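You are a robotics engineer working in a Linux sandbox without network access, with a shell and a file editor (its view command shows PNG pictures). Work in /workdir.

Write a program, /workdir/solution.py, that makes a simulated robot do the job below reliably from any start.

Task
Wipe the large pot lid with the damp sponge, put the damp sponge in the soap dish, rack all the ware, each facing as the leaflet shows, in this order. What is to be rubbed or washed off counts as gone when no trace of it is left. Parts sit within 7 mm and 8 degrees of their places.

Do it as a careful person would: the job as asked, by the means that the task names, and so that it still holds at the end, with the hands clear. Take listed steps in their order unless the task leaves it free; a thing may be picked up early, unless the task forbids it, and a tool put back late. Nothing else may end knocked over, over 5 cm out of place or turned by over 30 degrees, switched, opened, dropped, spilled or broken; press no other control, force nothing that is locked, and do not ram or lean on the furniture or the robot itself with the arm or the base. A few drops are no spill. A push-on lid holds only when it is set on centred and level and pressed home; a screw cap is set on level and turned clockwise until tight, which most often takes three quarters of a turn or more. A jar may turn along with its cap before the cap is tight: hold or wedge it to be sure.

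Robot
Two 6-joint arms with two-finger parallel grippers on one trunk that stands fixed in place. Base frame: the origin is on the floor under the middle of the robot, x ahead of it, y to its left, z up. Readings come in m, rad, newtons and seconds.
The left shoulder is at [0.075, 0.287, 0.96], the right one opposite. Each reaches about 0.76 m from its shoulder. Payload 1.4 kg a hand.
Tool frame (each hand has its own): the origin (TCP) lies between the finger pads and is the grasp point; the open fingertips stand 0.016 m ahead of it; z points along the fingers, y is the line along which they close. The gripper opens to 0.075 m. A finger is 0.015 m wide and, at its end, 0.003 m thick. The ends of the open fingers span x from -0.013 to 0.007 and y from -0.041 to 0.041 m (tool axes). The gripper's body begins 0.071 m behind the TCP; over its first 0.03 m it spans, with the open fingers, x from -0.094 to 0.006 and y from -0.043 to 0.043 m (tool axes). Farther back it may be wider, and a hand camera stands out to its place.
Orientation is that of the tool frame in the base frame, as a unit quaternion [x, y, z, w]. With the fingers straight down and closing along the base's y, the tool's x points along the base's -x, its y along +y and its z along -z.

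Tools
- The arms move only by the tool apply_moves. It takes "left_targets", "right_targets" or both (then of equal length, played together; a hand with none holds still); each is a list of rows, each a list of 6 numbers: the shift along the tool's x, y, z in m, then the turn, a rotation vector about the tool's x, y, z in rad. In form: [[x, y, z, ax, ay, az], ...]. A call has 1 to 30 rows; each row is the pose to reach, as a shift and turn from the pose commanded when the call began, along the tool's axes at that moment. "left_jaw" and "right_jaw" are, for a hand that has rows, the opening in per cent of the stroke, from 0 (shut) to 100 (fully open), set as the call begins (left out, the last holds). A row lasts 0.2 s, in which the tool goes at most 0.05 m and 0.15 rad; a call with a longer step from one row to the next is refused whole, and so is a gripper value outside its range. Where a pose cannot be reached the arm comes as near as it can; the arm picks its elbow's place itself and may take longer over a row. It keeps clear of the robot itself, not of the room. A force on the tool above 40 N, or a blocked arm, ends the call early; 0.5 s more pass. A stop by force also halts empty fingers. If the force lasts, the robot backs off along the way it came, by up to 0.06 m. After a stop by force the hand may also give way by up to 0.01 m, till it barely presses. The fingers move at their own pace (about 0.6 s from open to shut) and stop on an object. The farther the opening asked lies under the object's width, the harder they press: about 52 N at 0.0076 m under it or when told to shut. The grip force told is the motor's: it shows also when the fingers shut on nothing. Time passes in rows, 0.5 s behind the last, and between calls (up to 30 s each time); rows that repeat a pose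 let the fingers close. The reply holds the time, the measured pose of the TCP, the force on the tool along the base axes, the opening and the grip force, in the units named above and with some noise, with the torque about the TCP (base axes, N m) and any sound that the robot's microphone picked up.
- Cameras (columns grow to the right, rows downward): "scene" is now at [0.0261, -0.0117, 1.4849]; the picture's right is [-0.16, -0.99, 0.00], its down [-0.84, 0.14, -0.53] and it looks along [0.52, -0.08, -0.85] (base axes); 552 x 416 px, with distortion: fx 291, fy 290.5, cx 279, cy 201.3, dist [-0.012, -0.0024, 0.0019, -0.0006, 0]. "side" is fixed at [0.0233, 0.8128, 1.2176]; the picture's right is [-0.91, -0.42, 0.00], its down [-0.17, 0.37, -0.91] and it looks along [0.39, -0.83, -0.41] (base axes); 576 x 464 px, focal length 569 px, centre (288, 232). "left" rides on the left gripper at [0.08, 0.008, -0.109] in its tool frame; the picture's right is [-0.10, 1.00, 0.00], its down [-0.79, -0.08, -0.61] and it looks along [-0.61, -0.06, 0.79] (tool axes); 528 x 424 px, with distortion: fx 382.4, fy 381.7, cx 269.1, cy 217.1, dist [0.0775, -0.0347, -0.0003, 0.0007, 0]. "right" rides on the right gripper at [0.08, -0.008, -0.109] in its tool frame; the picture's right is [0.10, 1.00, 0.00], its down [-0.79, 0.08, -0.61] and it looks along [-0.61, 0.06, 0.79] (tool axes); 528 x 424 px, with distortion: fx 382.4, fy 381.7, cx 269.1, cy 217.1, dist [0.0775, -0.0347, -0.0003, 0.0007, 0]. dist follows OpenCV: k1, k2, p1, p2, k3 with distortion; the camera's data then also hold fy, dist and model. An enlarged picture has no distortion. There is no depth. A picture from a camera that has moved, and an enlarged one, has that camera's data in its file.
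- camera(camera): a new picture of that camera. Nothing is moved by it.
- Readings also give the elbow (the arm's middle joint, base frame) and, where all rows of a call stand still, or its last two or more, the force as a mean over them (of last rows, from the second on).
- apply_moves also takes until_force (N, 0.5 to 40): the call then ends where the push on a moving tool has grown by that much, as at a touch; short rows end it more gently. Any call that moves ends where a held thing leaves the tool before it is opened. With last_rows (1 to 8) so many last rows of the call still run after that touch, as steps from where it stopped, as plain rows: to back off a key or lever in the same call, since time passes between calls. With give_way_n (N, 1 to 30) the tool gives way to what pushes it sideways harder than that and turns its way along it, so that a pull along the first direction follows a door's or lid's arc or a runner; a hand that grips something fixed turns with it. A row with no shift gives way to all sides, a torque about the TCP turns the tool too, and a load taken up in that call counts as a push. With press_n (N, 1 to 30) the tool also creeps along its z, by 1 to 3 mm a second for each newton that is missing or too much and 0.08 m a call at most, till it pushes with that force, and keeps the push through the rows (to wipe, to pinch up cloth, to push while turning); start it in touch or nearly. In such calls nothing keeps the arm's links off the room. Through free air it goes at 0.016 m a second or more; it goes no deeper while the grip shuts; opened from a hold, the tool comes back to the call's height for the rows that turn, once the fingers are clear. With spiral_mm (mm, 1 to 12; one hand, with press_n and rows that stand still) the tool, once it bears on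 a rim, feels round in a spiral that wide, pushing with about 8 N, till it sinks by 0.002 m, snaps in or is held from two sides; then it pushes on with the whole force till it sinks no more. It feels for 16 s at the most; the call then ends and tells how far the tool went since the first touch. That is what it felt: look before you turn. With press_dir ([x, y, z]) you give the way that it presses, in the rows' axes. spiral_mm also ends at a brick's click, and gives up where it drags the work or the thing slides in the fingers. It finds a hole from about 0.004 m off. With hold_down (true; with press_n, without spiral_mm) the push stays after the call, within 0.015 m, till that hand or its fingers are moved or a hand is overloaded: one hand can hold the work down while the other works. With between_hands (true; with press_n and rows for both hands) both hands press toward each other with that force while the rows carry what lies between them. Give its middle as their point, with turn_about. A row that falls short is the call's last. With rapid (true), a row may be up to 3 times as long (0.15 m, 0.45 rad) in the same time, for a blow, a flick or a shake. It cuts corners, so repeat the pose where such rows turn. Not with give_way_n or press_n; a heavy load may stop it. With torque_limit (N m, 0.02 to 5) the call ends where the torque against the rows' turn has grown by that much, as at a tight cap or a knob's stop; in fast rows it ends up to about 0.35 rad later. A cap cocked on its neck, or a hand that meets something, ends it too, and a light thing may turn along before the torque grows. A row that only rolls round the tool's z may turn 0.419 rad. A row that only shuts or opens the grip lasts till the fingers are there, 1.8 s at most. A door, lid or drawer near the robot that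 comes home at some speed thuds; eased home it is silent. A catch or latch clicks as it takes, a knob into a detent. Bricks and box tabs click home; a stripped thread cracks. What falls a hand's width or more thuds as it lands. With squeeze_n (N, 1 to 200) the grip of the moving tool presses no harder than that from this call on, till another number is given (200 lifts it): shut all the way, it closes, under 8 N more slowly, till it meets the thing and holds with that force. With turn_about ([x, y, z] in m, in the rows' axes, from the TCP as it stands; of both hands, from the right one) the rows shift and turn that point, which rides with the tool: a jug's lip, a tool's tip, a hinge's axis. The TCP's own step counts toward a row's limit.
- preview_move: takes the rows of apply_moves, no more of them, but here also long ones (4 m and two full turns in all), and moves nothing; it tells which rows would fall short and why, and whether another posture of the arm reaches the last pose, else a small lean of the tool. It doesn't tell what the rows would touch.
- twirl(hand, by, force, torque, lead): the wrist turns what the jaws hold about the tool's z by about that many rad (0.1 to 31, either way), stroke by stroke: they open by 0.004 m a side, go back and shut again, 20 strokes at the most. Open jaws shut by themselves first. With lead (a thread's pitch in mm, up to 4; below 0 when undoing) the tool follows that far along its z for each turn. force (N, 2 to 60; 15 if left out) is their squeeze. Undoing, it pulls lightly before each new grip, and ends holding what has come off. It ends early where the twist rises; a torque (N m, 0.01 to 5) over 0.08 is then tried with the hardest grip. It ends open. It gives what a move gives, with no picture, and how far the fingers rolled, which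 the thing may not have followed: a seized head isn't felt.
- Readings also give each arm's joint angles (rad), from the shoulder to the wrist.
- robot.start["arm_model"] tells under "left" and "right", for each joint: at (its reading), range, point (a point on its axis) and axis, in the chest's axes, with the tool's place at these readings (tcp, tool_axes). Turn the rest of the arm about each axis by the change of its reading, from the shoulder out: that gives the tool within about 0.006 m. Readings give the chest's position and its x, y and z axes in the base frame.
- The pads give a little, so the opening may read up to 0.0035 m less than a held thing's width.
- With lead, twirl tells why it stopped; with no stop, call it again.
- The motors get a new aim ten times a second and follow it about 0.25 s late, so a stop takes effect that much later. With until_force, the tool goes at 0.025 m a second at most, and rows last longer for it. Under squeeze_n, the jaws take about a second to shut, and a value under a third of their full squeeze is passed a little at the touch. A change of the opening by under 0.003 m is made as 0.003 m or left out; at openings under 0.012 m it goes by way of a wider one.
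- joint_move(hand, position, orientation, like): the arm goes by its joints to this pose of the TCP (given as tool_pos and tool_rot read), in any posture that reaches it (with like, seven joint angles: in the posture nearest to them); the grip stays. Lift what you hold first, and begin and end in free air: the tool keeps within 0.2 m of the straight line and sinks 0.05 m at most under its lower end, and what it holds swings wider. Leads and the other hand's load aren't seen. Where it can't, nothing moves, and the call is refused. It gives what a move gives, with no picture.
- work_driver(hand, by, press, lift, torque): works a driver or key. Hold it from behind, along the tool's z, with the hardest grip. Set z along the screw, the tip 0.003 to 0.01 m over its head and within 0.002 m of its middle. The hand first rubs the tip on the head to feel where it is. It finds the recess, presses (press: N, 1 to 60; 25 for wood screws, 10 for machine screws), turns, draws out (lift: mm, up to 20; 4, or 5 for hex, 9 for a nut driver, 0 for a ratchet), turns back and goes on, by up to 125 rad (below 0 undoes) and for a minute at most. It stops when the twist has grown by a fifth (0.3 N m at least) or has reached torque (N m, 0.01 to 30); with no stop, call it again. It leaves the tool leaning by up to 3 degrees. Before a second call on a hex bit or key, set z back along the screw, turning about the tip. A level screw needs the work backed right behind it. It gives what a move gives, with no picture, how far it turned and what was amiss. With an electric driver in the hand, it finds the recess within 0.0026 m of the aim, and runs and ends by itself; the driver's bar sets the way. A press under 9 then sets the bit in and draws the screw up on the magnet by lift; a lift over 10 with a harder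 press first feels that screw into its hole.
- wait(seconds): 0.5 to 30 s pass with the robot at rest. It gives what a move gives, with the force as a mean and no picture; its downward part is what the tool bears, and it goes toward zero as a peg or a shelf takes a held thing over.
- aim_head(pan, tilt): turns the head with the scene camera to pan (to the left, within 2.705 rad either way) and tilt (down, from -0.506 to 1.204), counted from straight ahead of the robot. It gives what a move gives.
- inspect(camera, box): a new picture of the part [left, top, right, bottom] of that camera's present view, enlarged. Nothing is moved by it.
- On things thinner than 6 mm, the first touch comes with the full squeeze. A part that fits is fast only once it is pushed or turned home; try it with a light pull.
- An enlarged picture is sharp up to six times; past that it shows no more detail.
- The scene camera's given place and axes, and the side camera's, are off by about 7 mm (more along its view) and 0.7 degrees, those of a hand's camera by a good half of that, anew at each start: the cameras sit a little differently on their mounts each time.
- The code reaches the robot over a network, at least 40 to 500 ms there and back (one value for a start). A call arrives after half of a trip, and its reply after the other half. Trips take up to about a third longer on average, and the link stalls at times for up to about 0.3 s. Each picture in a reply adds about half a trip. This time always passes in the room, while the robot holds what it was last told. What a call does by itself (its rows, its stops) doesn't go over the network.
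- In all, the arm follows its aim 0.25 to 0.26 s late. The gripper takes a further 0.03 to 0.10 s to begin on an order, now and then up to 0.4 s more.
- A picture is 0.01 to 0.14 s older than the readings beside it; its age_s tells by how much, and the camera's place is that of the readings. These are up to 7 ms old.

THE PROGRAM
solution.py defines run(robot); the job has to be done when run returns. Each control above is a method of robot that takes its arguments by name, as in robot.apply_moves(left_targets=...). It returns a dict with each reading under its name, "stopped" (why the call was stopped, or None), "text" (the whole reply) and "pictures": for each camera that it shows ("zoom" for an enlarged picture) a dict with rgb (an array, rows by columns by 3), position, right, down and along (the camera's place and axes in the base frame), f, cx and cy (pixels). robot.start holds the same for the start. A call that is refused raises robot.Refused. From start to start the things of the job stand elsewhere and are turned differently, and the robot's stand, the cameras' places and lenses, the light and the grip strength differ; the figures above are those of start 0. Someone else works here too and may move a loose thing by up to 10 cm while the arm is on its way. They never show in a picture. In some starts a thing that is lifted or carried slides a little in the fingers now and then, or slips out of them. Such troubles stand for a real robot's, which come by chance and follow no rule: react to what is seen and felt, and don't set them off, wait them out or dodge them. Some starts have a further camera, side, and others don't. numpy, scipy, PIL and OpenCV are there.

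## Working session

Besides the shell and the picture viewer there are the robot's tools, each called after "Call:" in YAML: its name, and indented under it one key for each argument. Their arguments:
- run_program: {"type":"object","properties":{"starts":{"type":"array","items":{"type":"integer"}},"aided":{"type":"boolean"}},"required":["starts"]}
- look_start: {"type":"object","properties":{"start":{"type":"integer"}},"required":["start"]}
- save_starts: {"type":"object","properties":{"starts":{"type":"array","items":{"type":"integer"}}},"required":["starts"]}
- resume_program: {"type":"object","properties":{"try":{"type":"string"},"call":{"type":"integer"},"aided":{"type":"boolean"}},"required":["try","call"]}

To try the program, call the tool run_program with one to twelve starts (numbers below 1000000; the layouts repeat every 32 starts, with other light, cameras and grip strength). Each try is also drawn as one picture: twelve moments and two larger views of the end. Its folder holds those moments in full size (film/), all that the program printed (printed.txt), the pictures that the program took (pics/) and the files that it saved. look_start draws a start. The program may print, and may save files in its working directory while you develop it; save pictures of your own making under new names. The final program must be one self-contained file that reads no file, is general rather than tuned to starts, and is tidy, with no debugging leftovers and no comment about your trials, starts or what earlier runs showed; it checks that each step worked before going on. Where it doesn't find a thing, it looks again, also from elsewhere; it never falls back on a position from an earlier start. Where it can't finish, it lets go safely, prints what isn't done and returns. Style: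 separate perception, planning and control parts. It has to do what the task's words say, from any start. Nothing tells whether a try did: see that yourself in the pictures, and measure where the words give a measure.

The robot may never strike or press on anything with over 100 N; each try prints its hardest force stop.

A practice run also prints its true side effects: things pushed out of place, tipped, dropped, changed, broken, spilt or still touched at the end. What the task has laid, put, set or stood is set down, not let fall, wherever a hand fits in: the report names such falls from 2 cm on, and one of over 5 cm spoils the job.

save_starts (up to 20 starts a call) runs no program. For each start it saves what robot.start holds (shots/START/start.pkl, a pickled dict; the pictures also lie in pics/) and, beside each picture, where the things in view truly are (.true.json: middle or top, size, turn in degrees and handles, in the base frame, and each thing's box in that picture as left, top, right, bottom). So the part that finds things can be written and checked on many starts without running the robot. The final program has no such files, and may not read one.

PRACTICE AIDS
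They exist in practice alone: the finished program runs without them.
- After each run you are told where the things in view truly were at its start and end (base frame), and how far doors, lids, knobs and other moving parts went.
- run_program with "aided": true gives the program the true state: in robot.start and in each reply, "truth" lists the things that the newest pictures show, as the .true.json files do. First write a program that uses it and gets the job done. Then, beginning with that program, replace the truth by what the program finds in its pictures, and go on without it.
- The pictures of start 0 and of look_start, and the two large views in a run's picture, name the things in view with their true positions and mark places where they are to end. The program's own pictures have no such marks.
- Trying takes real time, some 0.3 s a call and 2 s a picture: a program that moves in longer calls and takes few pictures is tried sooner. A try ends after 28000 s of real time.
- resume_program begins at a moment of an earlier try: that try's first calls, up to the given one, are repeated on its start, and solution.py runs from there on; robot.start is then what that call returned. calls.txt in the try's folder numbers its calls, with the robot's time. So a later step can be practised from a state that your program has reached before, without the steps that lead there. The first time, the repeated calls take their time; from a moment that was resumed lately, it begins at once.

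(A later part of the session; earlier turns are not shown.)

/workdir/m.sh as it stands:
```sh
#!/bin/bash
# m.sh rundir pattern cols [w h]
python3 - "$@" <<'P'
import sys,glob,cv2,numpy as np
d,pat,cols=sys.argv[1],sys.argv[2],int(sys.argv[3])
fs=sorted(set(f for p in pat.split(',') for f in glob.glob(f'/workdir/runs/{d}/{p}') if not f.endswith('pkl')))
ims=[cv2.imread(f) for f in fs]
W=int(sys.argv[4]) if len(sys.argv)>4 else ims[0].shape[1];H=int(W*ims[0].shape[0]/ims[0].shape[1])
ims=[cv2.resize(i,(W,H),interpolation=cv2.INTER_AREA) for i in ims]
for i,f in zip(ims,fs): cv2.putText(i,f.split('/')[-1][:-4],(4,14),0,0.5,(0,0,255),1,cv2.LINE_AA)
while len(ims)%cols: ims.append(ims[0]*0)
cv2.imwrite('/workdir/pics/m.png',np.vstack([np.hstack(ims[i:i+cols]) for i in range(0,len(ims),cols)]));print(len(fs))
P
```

View /workdir/runs/050_start18/film.png

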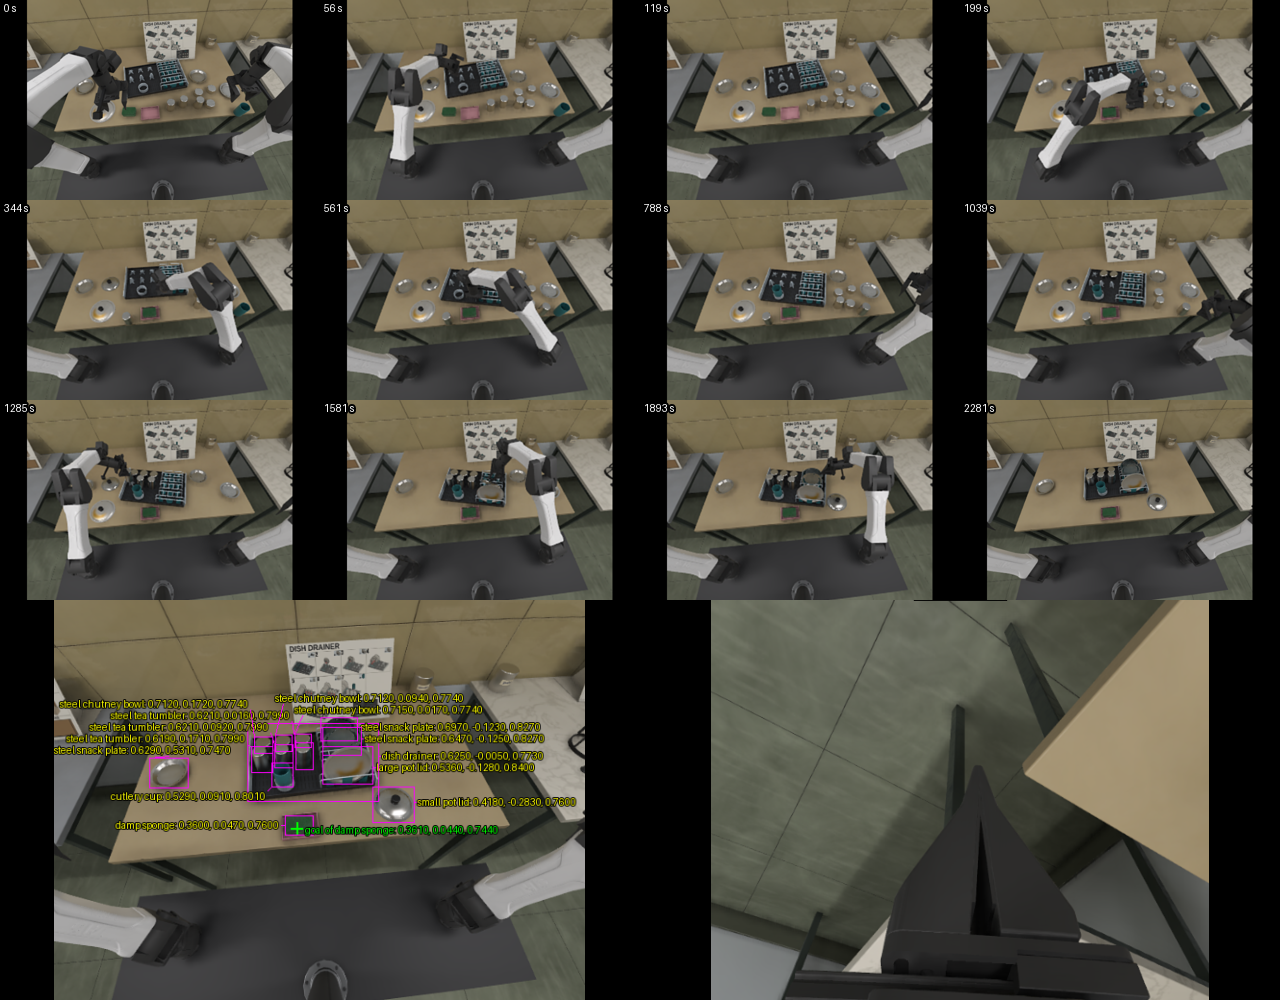

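```bash
cd /workdir && grep -v -E "fit |sighted|  at |shut|lifted|hover|  out|SAVED" runs/050_start18/log.txt | cut -c1-200 | tail -n +121; grep SAVED runs/050_start18/log.txt | tr '\n' ';' | sed 's/SAVED //g; s/ call [0-9]* t / /g; s/ wall [0-9]*//g'; grep -n -E "d(08[2-9]|09[0-9]|10[0-9]|11[0-8])" runs/050_start18/log.txt | grep fit | cut -c1-140
```

```text
  in plate open 6.3 F [-1.9  0.2  0.7] miss [ -0.1   2.1   6.   21.7 -18.2  11.1] ['6.4'] t 1850 c1304 w2131 p223
  in plate open 2.1 F [ 0.   0.  -0.7] miss [ 0.7 -0.2  2.8  1.3 -6.7 -1. ] ['2.9'] t 1888 c1331 w2172 p224
  in plate open 2.1 F [ 2.  -0.3 -1.1] miss [ 0.5 -0.7 -0.6  2.6  5.8 -0.9] ['1.0'] t 1889 c1332 w2174 p224
  in plate open 2.1 F [ 0.1  0.2 -0.6] miss [ 0.9  0.2  2.2  1.7 -1.   1.9] ['2.3'] t 1890 c1333 w2176 p224
  in plate open 2.4 F [-1.2 -0.6  1.1] miss [ 0.8  0.3  4.6 11.8 -3.7  4. ] ['4.6'] t 1893 c1335 w2180 p224
survey seated 14  d138 drainer [-88.3   3.3] 166.8 t 1902 c1350 w2202 p230
PULL Shove(y=np.float64(0.19), slide=np.float64(-0.059846443766727576)) t 1902 c1350 w2202 p230
  drawn [-8.  -0.1 -1. ] [-17.5  -6.8 -17.4 -26.1  90.5 -10.3]
survey seated 14  d140 drainer [-88.3   3.3] 166.8 t 1964 c1396 w2395 p236
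PULL Shove(y=np.float64(0.19), slide=np.float64(-0.059846443766727576)) t 1964 c1396 w2395 p236
  drawn [-2.3 -0.1  0.6] [-2.6 -1.6 -2.8 -0.2  3.5 -6.7]
survey seated 14  d142 drainer [-88.3   3.3] 166.8 t 2026 c1441 w2453 p242
PULL Shove(y=np.float64(0.19), slide=np.float64(-0.059846443766727576)) t 2026 c1441 w2453 p242
  drawn [-4.2 -0.1  0.5] [ -3.3  -0.1  -2.9  -1.8   9.6 -10.5]
survey seated 14  d144 drainer [-88.3   3.3] 166.8 t 2085 c1485 w2512 p249
PULL Shove(y=np.float64(0.19), slide=np.float64(-0.059846443766727576)) t 2085 c1485 w2512 p249
  drawn [-2.5  0.2 -1.6] [ -3.4  -0.9  -4.3 -10.7  21.    3. ]
survey seated 14  d146 drainer [-88.3   3.3] 166.8 t 2148 c1531 w2577 p255
PULL Shove(y=np.float64(0.19), slide=np.float64(-0.059846443766727576)) t 2148 c1531 w2577 p255
  drawn [-4.1  0.   1.5] [-2.8 -2.1 -1.4 -3.9  9.3 -3.4]
survey seated 14  d148 drainer [-88.3   3.3] 166.8 t 2208 c1575 w2637 p261
PULL Shove(y=np.float64(0.19), slide=np.float64(-0.059846443766727576)) t 2208 c1575 w2637 p262
  drawn [-3.1 -0.6  1. ] [-0.8 -0.  -1.8 -4.4 11.5 -5.6]
survey seated 14  d150 drainer [-88.3   3.3] 166.8 t 2270 c1622 w2700 p268
END ['racking a small lid', 'racking a plate', 'pushing the drainer back'] t 2270.4 wall 2705
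c125 227.2;c166 286.9;c215 356.9;c263 426.8;c305 486.2;c344 538.8;c380 584.5;c417 631.3;c454 677.5;c492 724.6;c531 790.3;c568 845.6;c605 903.6;c645 963.3;c684 1024.1;c722 1081.3;c752 1125.8;c791 1182.9;c827 1236.5;c872 1300.7;c917 1359.6;c991 1453.4;c1037 1507.4;c1183 1686.5;c1211 1716.1;c1254 1774.7;c1350 1902.1;c1396 1964.5;c1441 2025.5;c1485 2085.3;c1531 2147.9;c1575 2207.5;c1622 2270.4;240:   fit ying large lid 0.58 [ 0.4  1.6  0.2  3.3  4.5 -0. ] d082
241:   fit ying large lid 0.38 [  0.7  -3.9   3.7   1.7 -11.4   0. ] d083
248:   fit held large lid 0.74 [   3.2   -0.6    4.3    7.8 -160.1   -5.4] d086
255:   fit ated large lid 0.80 [-1.5  0.4  1.1  2.7 13.1  8.4] d092
259:   fit ying small lid 0.65 [-2.7 -1.5  0.9 -1.2 -2.9  0. ] d094
260:   fit ying small lid 0.52 [0.9 0.6 1.3 1.3 0.7 0. ] d095
264:   fit held small lid 0.59 [ 0.8 -0.  -0.2  3.4  8.8 -0.3] d096
271:   fit ying small lid 0.61 [ 4.   1.4 -0.3 -1.   7.8 -0. ] d100
272:   fit ying small lid 0.53 [-2.1 -0.9  3.3  9.5 -9.2 -0. ] d101
278:   fit held small lid 0.30 [  1.6   0.2  -3.    2.9 -48.9  -0.9] d104
284:   fit held small lid 0.26 [ 0.  -0.1 -3.2 -4.5 -6.3 -0.2] d106
290:   fit held small lid 0.25 [-0.4  0.1 -1.   2.6 -3.7 -0.9] d108
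296:   fit held small lid 0.22 [ 0.9  0.1 -1.3 -0.4 -3.9 -0.1] d110
308:   fit held small lid 0.11 [ 1.2 -0.1 -5.   5.8 -4.6 -1.8] d115
```

```bash
cd /workdir && grep -v -E "fit |sighted|  at |shut|lifted|hover|  out|SAVED|call " runs/050_start50/log.txt | cut -c1-150 | grep -v -E "in (bowl|tumbler|cutlery|sponge)" | grep -v "^survey" | head -100
```

```text
MOVE left sponge [376.2 174.7   0. ] to [355.7  38.6   3.5] merit 1.89 lean 0 t 119 c55 w98 p12
MOVE left tumbler [382.4 -98.6  -0. ] to [322.1 170.4   0. ] merit 2.94 lean 20 t 166 c98 w212 p25
MOVE right tumbler [ 399.9 -184.6   -0. ] to [ 322.1 -429.6    0. ] merit 2.94 lean 10 t 229 c143 w275 p36
TROUBLE the tumbler is not in the fingers t 262 c154 w296 p36 draw_drainer_near>carry>take>check_grip
MOVE right tumbler [ 399.4 -182.7   -0. ] to [ 322.1 -429.6    0. ] merit 2.94 lean 10 t 272 c177 w323 p49
PULL Shove(y=0.11, slide=np.float64(0.08694842076856205)) t 322 c213 w380 p60
  drawn [ 8.1 -2.4 22.4] [  65.1    4.9   38.5  -29.7 -300.4   21.8]
PULL Shove(y=0.11, slide=np.float64(0.05912135547418412)) t 390 c265 w456 p73
  drawn [10.7 -6.8 23.9] [  65.4   -8.2   31.9  -86.3 -302.6   55.5]
PULL Shove(y=0.11, slide=np.float64(0.023804925315431276)) t 460 c317 w532 p83
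  drawn [14.9 -2.  11.8] [  60.4    6.2   15.5   -7.  -255.3   46.3]
PULL Shove(y=0.065, slide=np.float64(0.007524130461227553)) t 515 c360 w593 p92
  drawn [ 9.5 -4.2  7.1] [  34.4  -11.    13.7  -62.2 -150.3   15.3]
PULL Shove(y=0.065, slide=np.float64(0.007505195880616593)) t 563 c399 w640 p96
  drawn [10.5 -3.7  7. ] [  34.9  -12.7   14.4  -58.2 -151.8   16.2]
PULL Shove(y=0.065, slide=np.float64(0.007486818700332028)) t 610 c441 w689 p100
  drawn [10.4 -4.   7.8] [  33.5  -12.5   12.4  -69.8 -148.9   13.2]
PULL Shove(y=0.065, slide=np.float64(0.007466901040146669)) t 657 c483 w738 p104
  drawn [10.7 -4.6  7.2] [  33.6  -11.    13.9  -62.7 -146.8   17.5]
PULL Shove(y=0.065, slide=np.float64(0.007443848945599581)) t 700 c521 w783 p109
  drawn [10.3 -4.   8.1] [  32.5  -12.8   12.2  -66.6 -145.4   13.6]
PULL Shove(y=0.065, slide=np.float64(0.007417385922675539)) t 745 c562 w829 p113
  drawn [10.2 -5.2 10.2] [  33.3  -14.2   15.6  -73.4 -155.1   14.3]
MOVE right cutlery cup [ 303.7 -537.    -0. ] to [497.4 110.9  15.3] merit 2.72 lean 40 t 792 c604 w884 p124
MOVE right bowl [ 493.6 -412.1   -0. ] to [ 324.7 -129.6    0. ] merit 2.94 lean 10 t 859 c650 w972 p135
MOVE left bowl [ 323.3 -129.2   -0. ] to [677.5  69.9  15.3] merit 2.37 lean 50 t 916 c693 w1038 p145
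MOVE right bowl [ 377. -366.   -0.] to [ 324.7 -129.6    0. ] merit 1.65 lean 20 t 973 c735 w1104 p155
MOVE left bowl [ 324.4 -129.7   -0. ] to [660.4  -5.4  15.3] merit 1.36 lean 50 t 1033 c778 w1175 p165
MOVE right tumbler [ 322.9 -430.7   -0. ] to [570.2  15.1  15.3] merit 2.72 lean 40 t 1089 c816 w1237 p172
MOVE right bowl [ 473.2 -311.2   -0. ] to [ 324.7 -129.6    0. ] merit 2.94 lean 10 t 1142 c855 w1298 p179
MOVE left bowl [ 324.3 -129.1   -0. ] to [694.6 145.1  15.3] merit 1.31 lean 50 t 1189 c893 w1354 p186
MOVE left tumbler [320.7 171.2  -0. ] to [587.4  90.4  15.3] merit 2.53 lean 40 t 1244 c934 w1415 p191
MOVE left tumbler [ 382.7 -283.9   -0. ] to [604.4 165.7  15.3] merit 2.61 lean 50 t 1294 c973 w1469 p196
MOVE left large lid [410. 359.   0.] to [363.9 270.4   0. ] merit 3.00 lean 35 t 1348 c1013 w1528 p201
  in large lid open 28.9 F [0.5 0.6 2.1] miss [ -0.   -2.7   2.9 -19.5  -0.8   2.2] ['3.9'] t 1396 c1036 w1575 p202
MOVE right large lid [365.2 268.    0. ] to [421.1 -96.6 104. ] merit 1.50 lean 52 t 1405 c1060 w1594 p206
  in large lid open 29.1 F [-0.7 -0.8  2.4] miss [  1.5  -3.    3.5 -16.6 -15.5   4.9] ['0.0'] t 1448 c1078 w1631 p207
  in large lid open 28.6 F [ 1.2  1.2 -0.5] miss [ -2.9  -5.2   1.5 -16.3  -1.7   1.3] ['0.0'] t 1454 c1083 w1640 p207
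  in large lid open 28.7 F [-1.1  0.  -1. ] miss [ -2.8   1.8   0.9  22.2  16.7 -10.5] ['18.6'] t 1470 c1096 w1666 p207
  in large lid open 28.9 F [-1.6  0.1 -0.6] miss [  2.    5.1   3.3  39.3   9.6 -12.8] ['18.5'] t 1486 c1112 w1695 p208
  in large lid open 28.9 F [-0.6 -0.7  7.8] miss [ -6.6   5.5   9.4  38.7  39.7 -11.7] ['12.7'] t 1500 c1126 w1719 p208
  in large lid open 28.9 F [-1.9 -2.1  6.8] miss [-2.5  6.  14.4 65.4  6.7 23.2] ['15.8'] t 1515 c1140 w1745 p209
TROUBLE the large lid does not go into its place t 1519 c1145 w1755 p209 <lambda>>rack_one>carry>put
  in large lid open 29.4 F [ 0.  -0.1 -0.5] miss [ 0.8  0.3 -0.1 -4.5 -7.3  0.9] ['0.0'] t 1531 c1155 w1773 p209
  in large lid open 28.9 F [-1.4 -1.9 -1.2] miss [ 1.3  0.4 -1.3  3.4 -5.2 -3.1] ['0.0'] t 1538 c1160 w1782 p209
  in large lid open 28.3 F [-0.7 -0.2  2.5] miss [-0.9 -1.1  0.5 -3.1  4.6 -1.9] ['1.5'] t 1550 c1169 w1800 p209
MOVE right large lid [ 362.7 -291.7    0. ] to [421.1 -96.6 104. ] merit 1.05 lean 58 t 1560 c1193 w1822 p215
  in large lid open 29.3 F [-1.4  0.5  4.6] miss [  1.9  -1.1   1.7 -12.5  -4.3  -0.4] ['0.0'] t 1600 c1208 w1858 p216
  in large lid open 28.7 F [-0.6  0.3 -2.2] miss [ 1.6 -2.1  1.  -5.2 -6.3 -0.8] ['0.0'] t 1606 c1213 w1868 p216
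  in large lid open 28.7 F [ 1.6 -0.6  2.5] miss [  7.4   1.4   1.2   0.4 -28.2  -2.2] ['7.6'] t 1621 c1226 w1893 p216
  in large lid open 28.7 F [3.6 1.1 3.1] miss [ 10.8   1.    0.9  -2.8 -40.6   9. ] ['10.9'] t 1623 c1230 w1901 p216
  in large lid open 29.3 F [-3.3 -0.7 -1.6] miss [  8.    0.9  -0.9  -4.8 -45.4  44.6] ['9.7'] t 1627 c1235 w1918 p216
  in large lid open 29.3 F [-1.6 -1.1 -1. ] miss [  8.5   0.6  -0.9  -7.3 -48.3  43.2] ['15.2'] t 1629 c1239 w1925 p216
  in large lid open 28.7 F [ 0.4 -4.   9.6] miss [ -3.3   2.2  14.3  87.8 -14.4  47.4] ['14.8'] t 1648 c1255 w1961 p217
  in large lid open 29.0 F [-2.4  1.   0. ] miss [-0.3  5.4  3.8 37.7  7.3 -4.7] ['16.6'] t 1665 c1270 w1998 p217
  in large lid open 28.9 F [-0.5  0.3  6.6] miss [ -9.3   3.3   5.   17.8  53.2 -13.3] ['11.1'] t 1680 c1285 w2025 p218
  in large lid open 28.9 F [0.6 0.5 4.2] miss [ -6.3   4.1   6.   19.2  39.7 -14.7] ['9.6'] t 1682 c1289 w2031 p218
  in large lid open 28.7 F [-0.3  0.7  7.4] miss [ -3.9   4.8   6.8  15.4  30.  -19.6] ['9.2'] t 1684 c1293 w2038 p218
  in large lid open 29.1 F [-0.8  2.1 12.4] miss [ -4.9   7.2  11.6  29.3  38.1 -30.2] ['14.5'] t 1686 c1297 w2044 p218
TROUBLE the large lid does not go into its place t 1691 c1302 w2055 p218 <lambda>>rack_one>carry>put
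  in large lid open 29.5 F [ 0.   0.  -1.3] miss [-0.6 -0.2 -1.  -7.5 -3.5  5.3] ['0.0'] t 1705 c1312 w2075 p218
  in large lid open 28.9 F [-1.4 -0.9 -1.2] miss [ 0.7  1.2 -2.5  0.7 -5.2  2.2] ['0.0'] t 1711 c1317 w2085 p218
  in large lid open 28.9 F [-0.7 -0.4  2.1] miss [ 0.6 -1.9  1.3 -8.7 -3.4  0.7] ['2.4'] t 1727 c1330 w2110 p219
MOVE left large lid [ 362.4 -288.4    0. ] to [421.1 -96.6 104. ] merit 0.82 lean 58 t 1737 c1354 w2132 p224
TROUBLE the large lid is not where it was t 1760 c1362 w2145 p224 <lambda>>rack_one>carry>take>grasp>look_closely
MOVE right large lid [ 362.4 -288.4    0. ] to [421.1 -96.6 104. ] merit 0.82 lean 45 t 1775 c1385 w2167 p230
  in large lid open 29.5 F [0.6 1.7 3.4] miss [  1.9  -3.7   3.5 -31.2 -15.3   4.4] ['0.0'] t 1818 c1404 w2207 p231
  in large lid open 28.9 F [ 0.  -0.3 -1. ] miss [  3.6  -1.5   1.1 -13.1 -14.7  -0.9] ['0.0'] t 1824 c1409 w2216 p231
  in large lid open 28.7 F [-1.   0.6 -0.1] miss [ -3.8   3.6   1.8  53.   28.5 -10.7] ['19.8'] t 1842 c1423 w2249 p231
  in large lid open 28.7 F [-0.9 -4.7  5.5] miss [-2.1  0.1 15.7 62.6 16.3 13.7] ['15.8'] t 1855 c1436 w2274 p232
  in large lid open 28.9 F [-0.8 -0.1  0.5] miss [ -5.7   5.9   0.5  84.4  60.  -16.7] ['20.9'] t 1870 c1450 w2305 p232
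  in large lid open 28.9 F [ 0.7 -0.1  6.6] miss [-7.1  6.1  9.5 56.8 42.3 -7.3] ['13.4'] t 1886 c1466 w2337 p232
TROUBLE the large lid does not go into its place t 1890 c1471 w2349 p232 <lambda>>rack_one>carry>put
  in large lid open 29.3 F [-0.7  0.6 -0.8] miss [-7.5  0.   0.4  5.2 25.6  4.5] ['0.0'] t 1906 c1482 w2376 p233
  in large lid open 28.9 F [-0.4 -1.7 -0.1] miss [-3.3 -0.7 -1.3  3.4 14.9 -0.4] ['0.0'] t 1912 c1487 w2391 p233
  in large lid open 28.9 F [-0.6  0.5  1.7] miss [ 0.6 -0.   1.5  1.4 -0.9 -0.8] ['1.6'] t 1927 c1498 w2414 p233
MOVE left large lid [ 361.9 -293.1    0. ] to [421.1 -96.6 104. ] merit 0.81 lean 58 t 1937 c1522 w2437 p238
  in large lid open 29.5 F [ 0.7  0.1 -0.6] miss [ 1.6 -0.6  2.8 -8.  -3.3 -2.3] ['0.0'] t 1990 c1548 w2483 p238
  in large lid open 29.0 F [ 1.4 -0.3 -1.6] miss [ -1.8   1.1  -1.8 -13.4   8.1  -1.5] ['0.0'] t 1996 c1553 w2492 p238
  in large lid open 29.0 F [3.  4.9 7. ] miss [  0.2   0.5  16.1 -37.2  22.7  -2.1] ['16.1'] t 2012 c1565 w2520 p239
  in large lid open 29.0 F [-1.2  0.9  0.3] miss [  0.8  -2.7   5.7 -38.6  12.8  -7.3] ['17.7'] t 2028 c1581 w2552 p239
  in large lid open 29.0 F [-0.5  5.1  5. ] miss [  0.5   0.1  15.5 -37.9  10.8 -12.1] ['15.5'] t 2042 c1596 w2578 p240
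  in large lid open 29.0 F [-2.8  2.2  0.7] miss [  3.1  -0.7   1.4 -19.1   0.3   5.7] ['17.2'] t 2058 c1611 w2608 p240
TROUBLE the large lid does not go into its place t 2061 c1616 w2618 p240 <lambda>>rack_one>carry>put
  in large lid open 29.6 F [-2.5  1.3  0.3] miss [ 1.9 -0.9  1.9 -2.9 -4.  -1.1] ['0.0'] t 2077 c1628 w2643 p240
  in large lid open 29.0 F [-2.7  1.3 -0.9] miss [ -2.6  -0.4   0.7 -13.9  10.8  -4.5] ['0.0'] t 2083 c1633 w2661 p240
  in large lid open 28.9 F [-2.4  2.4  3.9] miss [-0.   1.5  1.5  8.3  4.   3. ] ['2.1'] t 2099 c1646 w2687 p241
MOVE right large lid [ 362.8 -286.5    0. ] to [421.1 -96.6 104. ] merit 0.72 lean 52 t 2116 c1672 w2718 p247
  in large lid open 29.3 F [0.3 1.7 4.4] miss [ -0.8  -4.3   5.4 -30.7   2.9  12.7] ['0.0'] t 2160 c1693 w2759 p248
  in large lid open 28.9 F [-0.2  0.3 -2. ] miss [ 0.9 -0.3  1.4 -8.3 -0.5 11.2] ['0.0'] t 2166 c1698 w2769 p248
TROUBLE there is no way to the place of the large lid t 2174 c1705 w2781 p248 <lambda>>rack_one>carry>put>way_to
  in large lid open 28.9 F [-0.1 -0.5  0.1] miss [-0.3 -0.2  0.6  1.2  1.4 -6.9] ['0.7'] t 2191 c1718 w2804 p249
MOVE left small lid [637.5 334.6  -0. ] to [392.7 270.4   0. ] merit 2.22 lean 35 t 2202 c1742 w2826 p253
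  in small lid open 28.9 F [-2.   0.5  5.7] miss [-0.1 -0.4  0.6  0.9 -2.7  3. ] ['0.8'] t 2240 c1763 w2859 p254
MOVE right small lid [392.7 269.9   0. ] to [ 480.6 -110.1   89. ] merit 0.03 lean 58 t 2249 c1787 w2878 p258
  in small lid open 29.4 F [-1.5 -1.5  2.9] miss [ 1.9  0.4  2.8  3.  -5.7  2.3] ['0.0'] t 2296 c1809 w2918 p258
  in small lid open 28.9 F [-0.3  0.  -1. ] miss [  3.2  -0.2   2.6   4.9 -13.6   8.2] ['0.0'] t 2302 c1814 w2926 p258
  in small lid open 28.9 F [-2.6 -0.4 -0.5] miss [ 3.2  4.  -0.9 24.6  0.6 -8.7] ['19.1'] t 2319 c1828 w2953 p259
  in small lid open 28.9 F [-3.7 -0.7 -1.2] miss [  3.9   3.6   2.3  24.6 -14.4  -6.2] ['20.5'] t 2334 c1844 w2977 p259
  in small lid open 28.9 F [-0.2  0.4 -1. ] miss [ 3.8  3.6  0.4 22.2 -2.1 -3.5] ['19.4'] t 2350 c1860 w2998 p260
```

```bash
cd /workdir && ./m.sh 050_start18 'd084*.jpg,d085*.jpg,d086*.jpg,d090*.jpg' 1 1400
```

```text
4
```

View /workdir/pics/m.png

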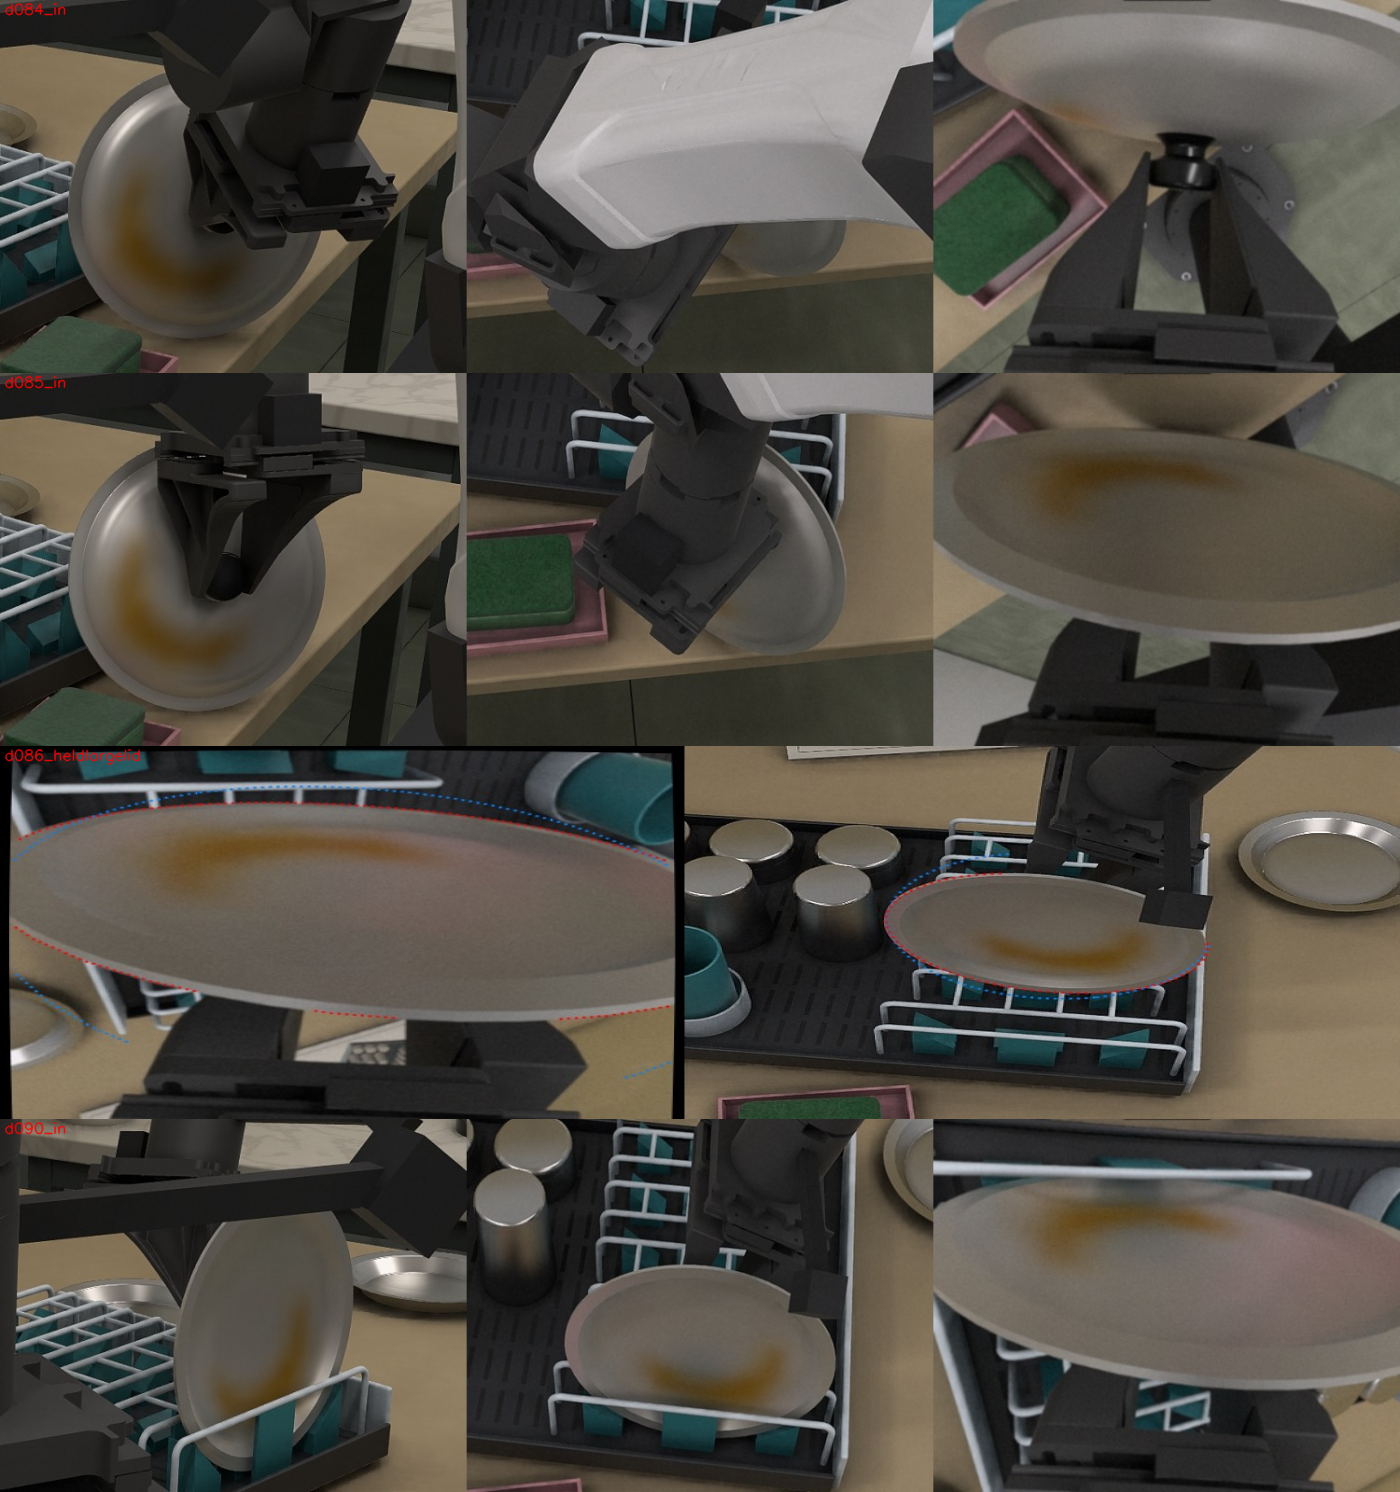

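```bash
cd /workdir && grep -E "fit held .*lid" runs/050_start50/log.txt | cut -c1-120; ./m.sh 050_start18 'd103*.jpg,d104*.jpg,d105*.jpg,d139*.jpg' 1 1300
```

```text
   fit held large lid 0.77 [ -2.2  -0.9  -1.5 -34.3  -1.1  -7.3] d084
   fit held large lid 0.16 [  -2.3   -0.4    1.2    2.1 -151.8   -2.7] d092
   fit held large lid 0.17 [  8.2  -0.1   4.8   2.5 112.3   1. ] d094
   fit held large lid 0.19 [  -5.4    0.3    3.    -2.6 -154.4    0.4] d096
   fit held large lid 0.01 [  1.9  -0.3   4.1  -0.1 -44.1   7.1] d098
   fit held large lid 0.70 [  -3.3   -0.4   12.5    3.8 -377.3   -2. ] d103
   fit held large lid 0.14 [ 2.5 -0.1 -0.9  0.7 50.  -2.4] d111
   fit held large lid 0.02 [ 0.  -0.  -0.3  2.4 -2.7  1.7] d116
   fit held large lid 0.10 [ 1.7 -0.1  0.2  6.3  2.6  1.3] d118
   fit held large lid 0.10 [ 1.9 -0.   0.2 -1.2 59.5 -0.2] d120
   fit held large lid 0.34 [ -20.8    0.1   15.4    8.1 -406.4   -2.5] d128
   fit held large lid 0.21 [11.3 -0.3 11.2  9.7 44.8 -6.4] d140
   fit held large lid 0.10 [   0.4   -0.3    8.2   -1.2 -102.2   -2.8] d142
   fit held large lid 0.03 [-0.3  0.  -0.6 -3.5  4.9  1.1] d144
   fit held large lid 0.07 [ 0.2 -0.3  2.9 -2.5 -0.2  5.2] d146
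   fit held large lid 0.52 [ -16.5   -0.1   10.4    0.6 -460.4   -0.7] d151
   fit held large lid 0.09 [ -4.9   0.1   0.2   2.9 -66.8  -0.1] d159
   fit held large lid 0.04 [-3.2 -0.2 -0.   0.6  5.7 -0.5] d161
   fit held large lid 0.02 [-0.3  0.   1.   2.2 -4.1  1.7] d163
   fit held large lid 0.05 [-0.3 -0.2 -2.2  1.5 53.3 -0.3] d165
   fit held large lid 0.24 [ -4.5  -0.4  -1.4  -5.2 -54.2   1.6] d170
   fit held large lid 0.64 [  -3.4   -0.3   10.9   -0.4 -427.9   -0.2] d178
   fit held large lid 0.36 [ 1.6  0.3 -2.9  0.2  3.2 -0. ] d180
   fit held small lid 0.63 [-3.3  1.2  0.7 15.6 16.7 -2.6] d186
   fit held small lid 0.22 [  0.9   0.1   1.6   1.2 -55.3  -1.6] d194
   fit held small lid 0.17 [ 0.   0.3  1.8 -5.2 -7.3 -0.6] d196
   fit held small lid 0.17 [ 0.9 -0.3  1.3  1.3  2.3 -9.9] d198
   fit held small lid 0.16 [ 2.9  0.3  1.2 -1.6  0.7 -3.4] d200
   fit held small lid 0.36 [ 1.2  0.1  3.5  6.8  9.  -1.6] d205
4
```

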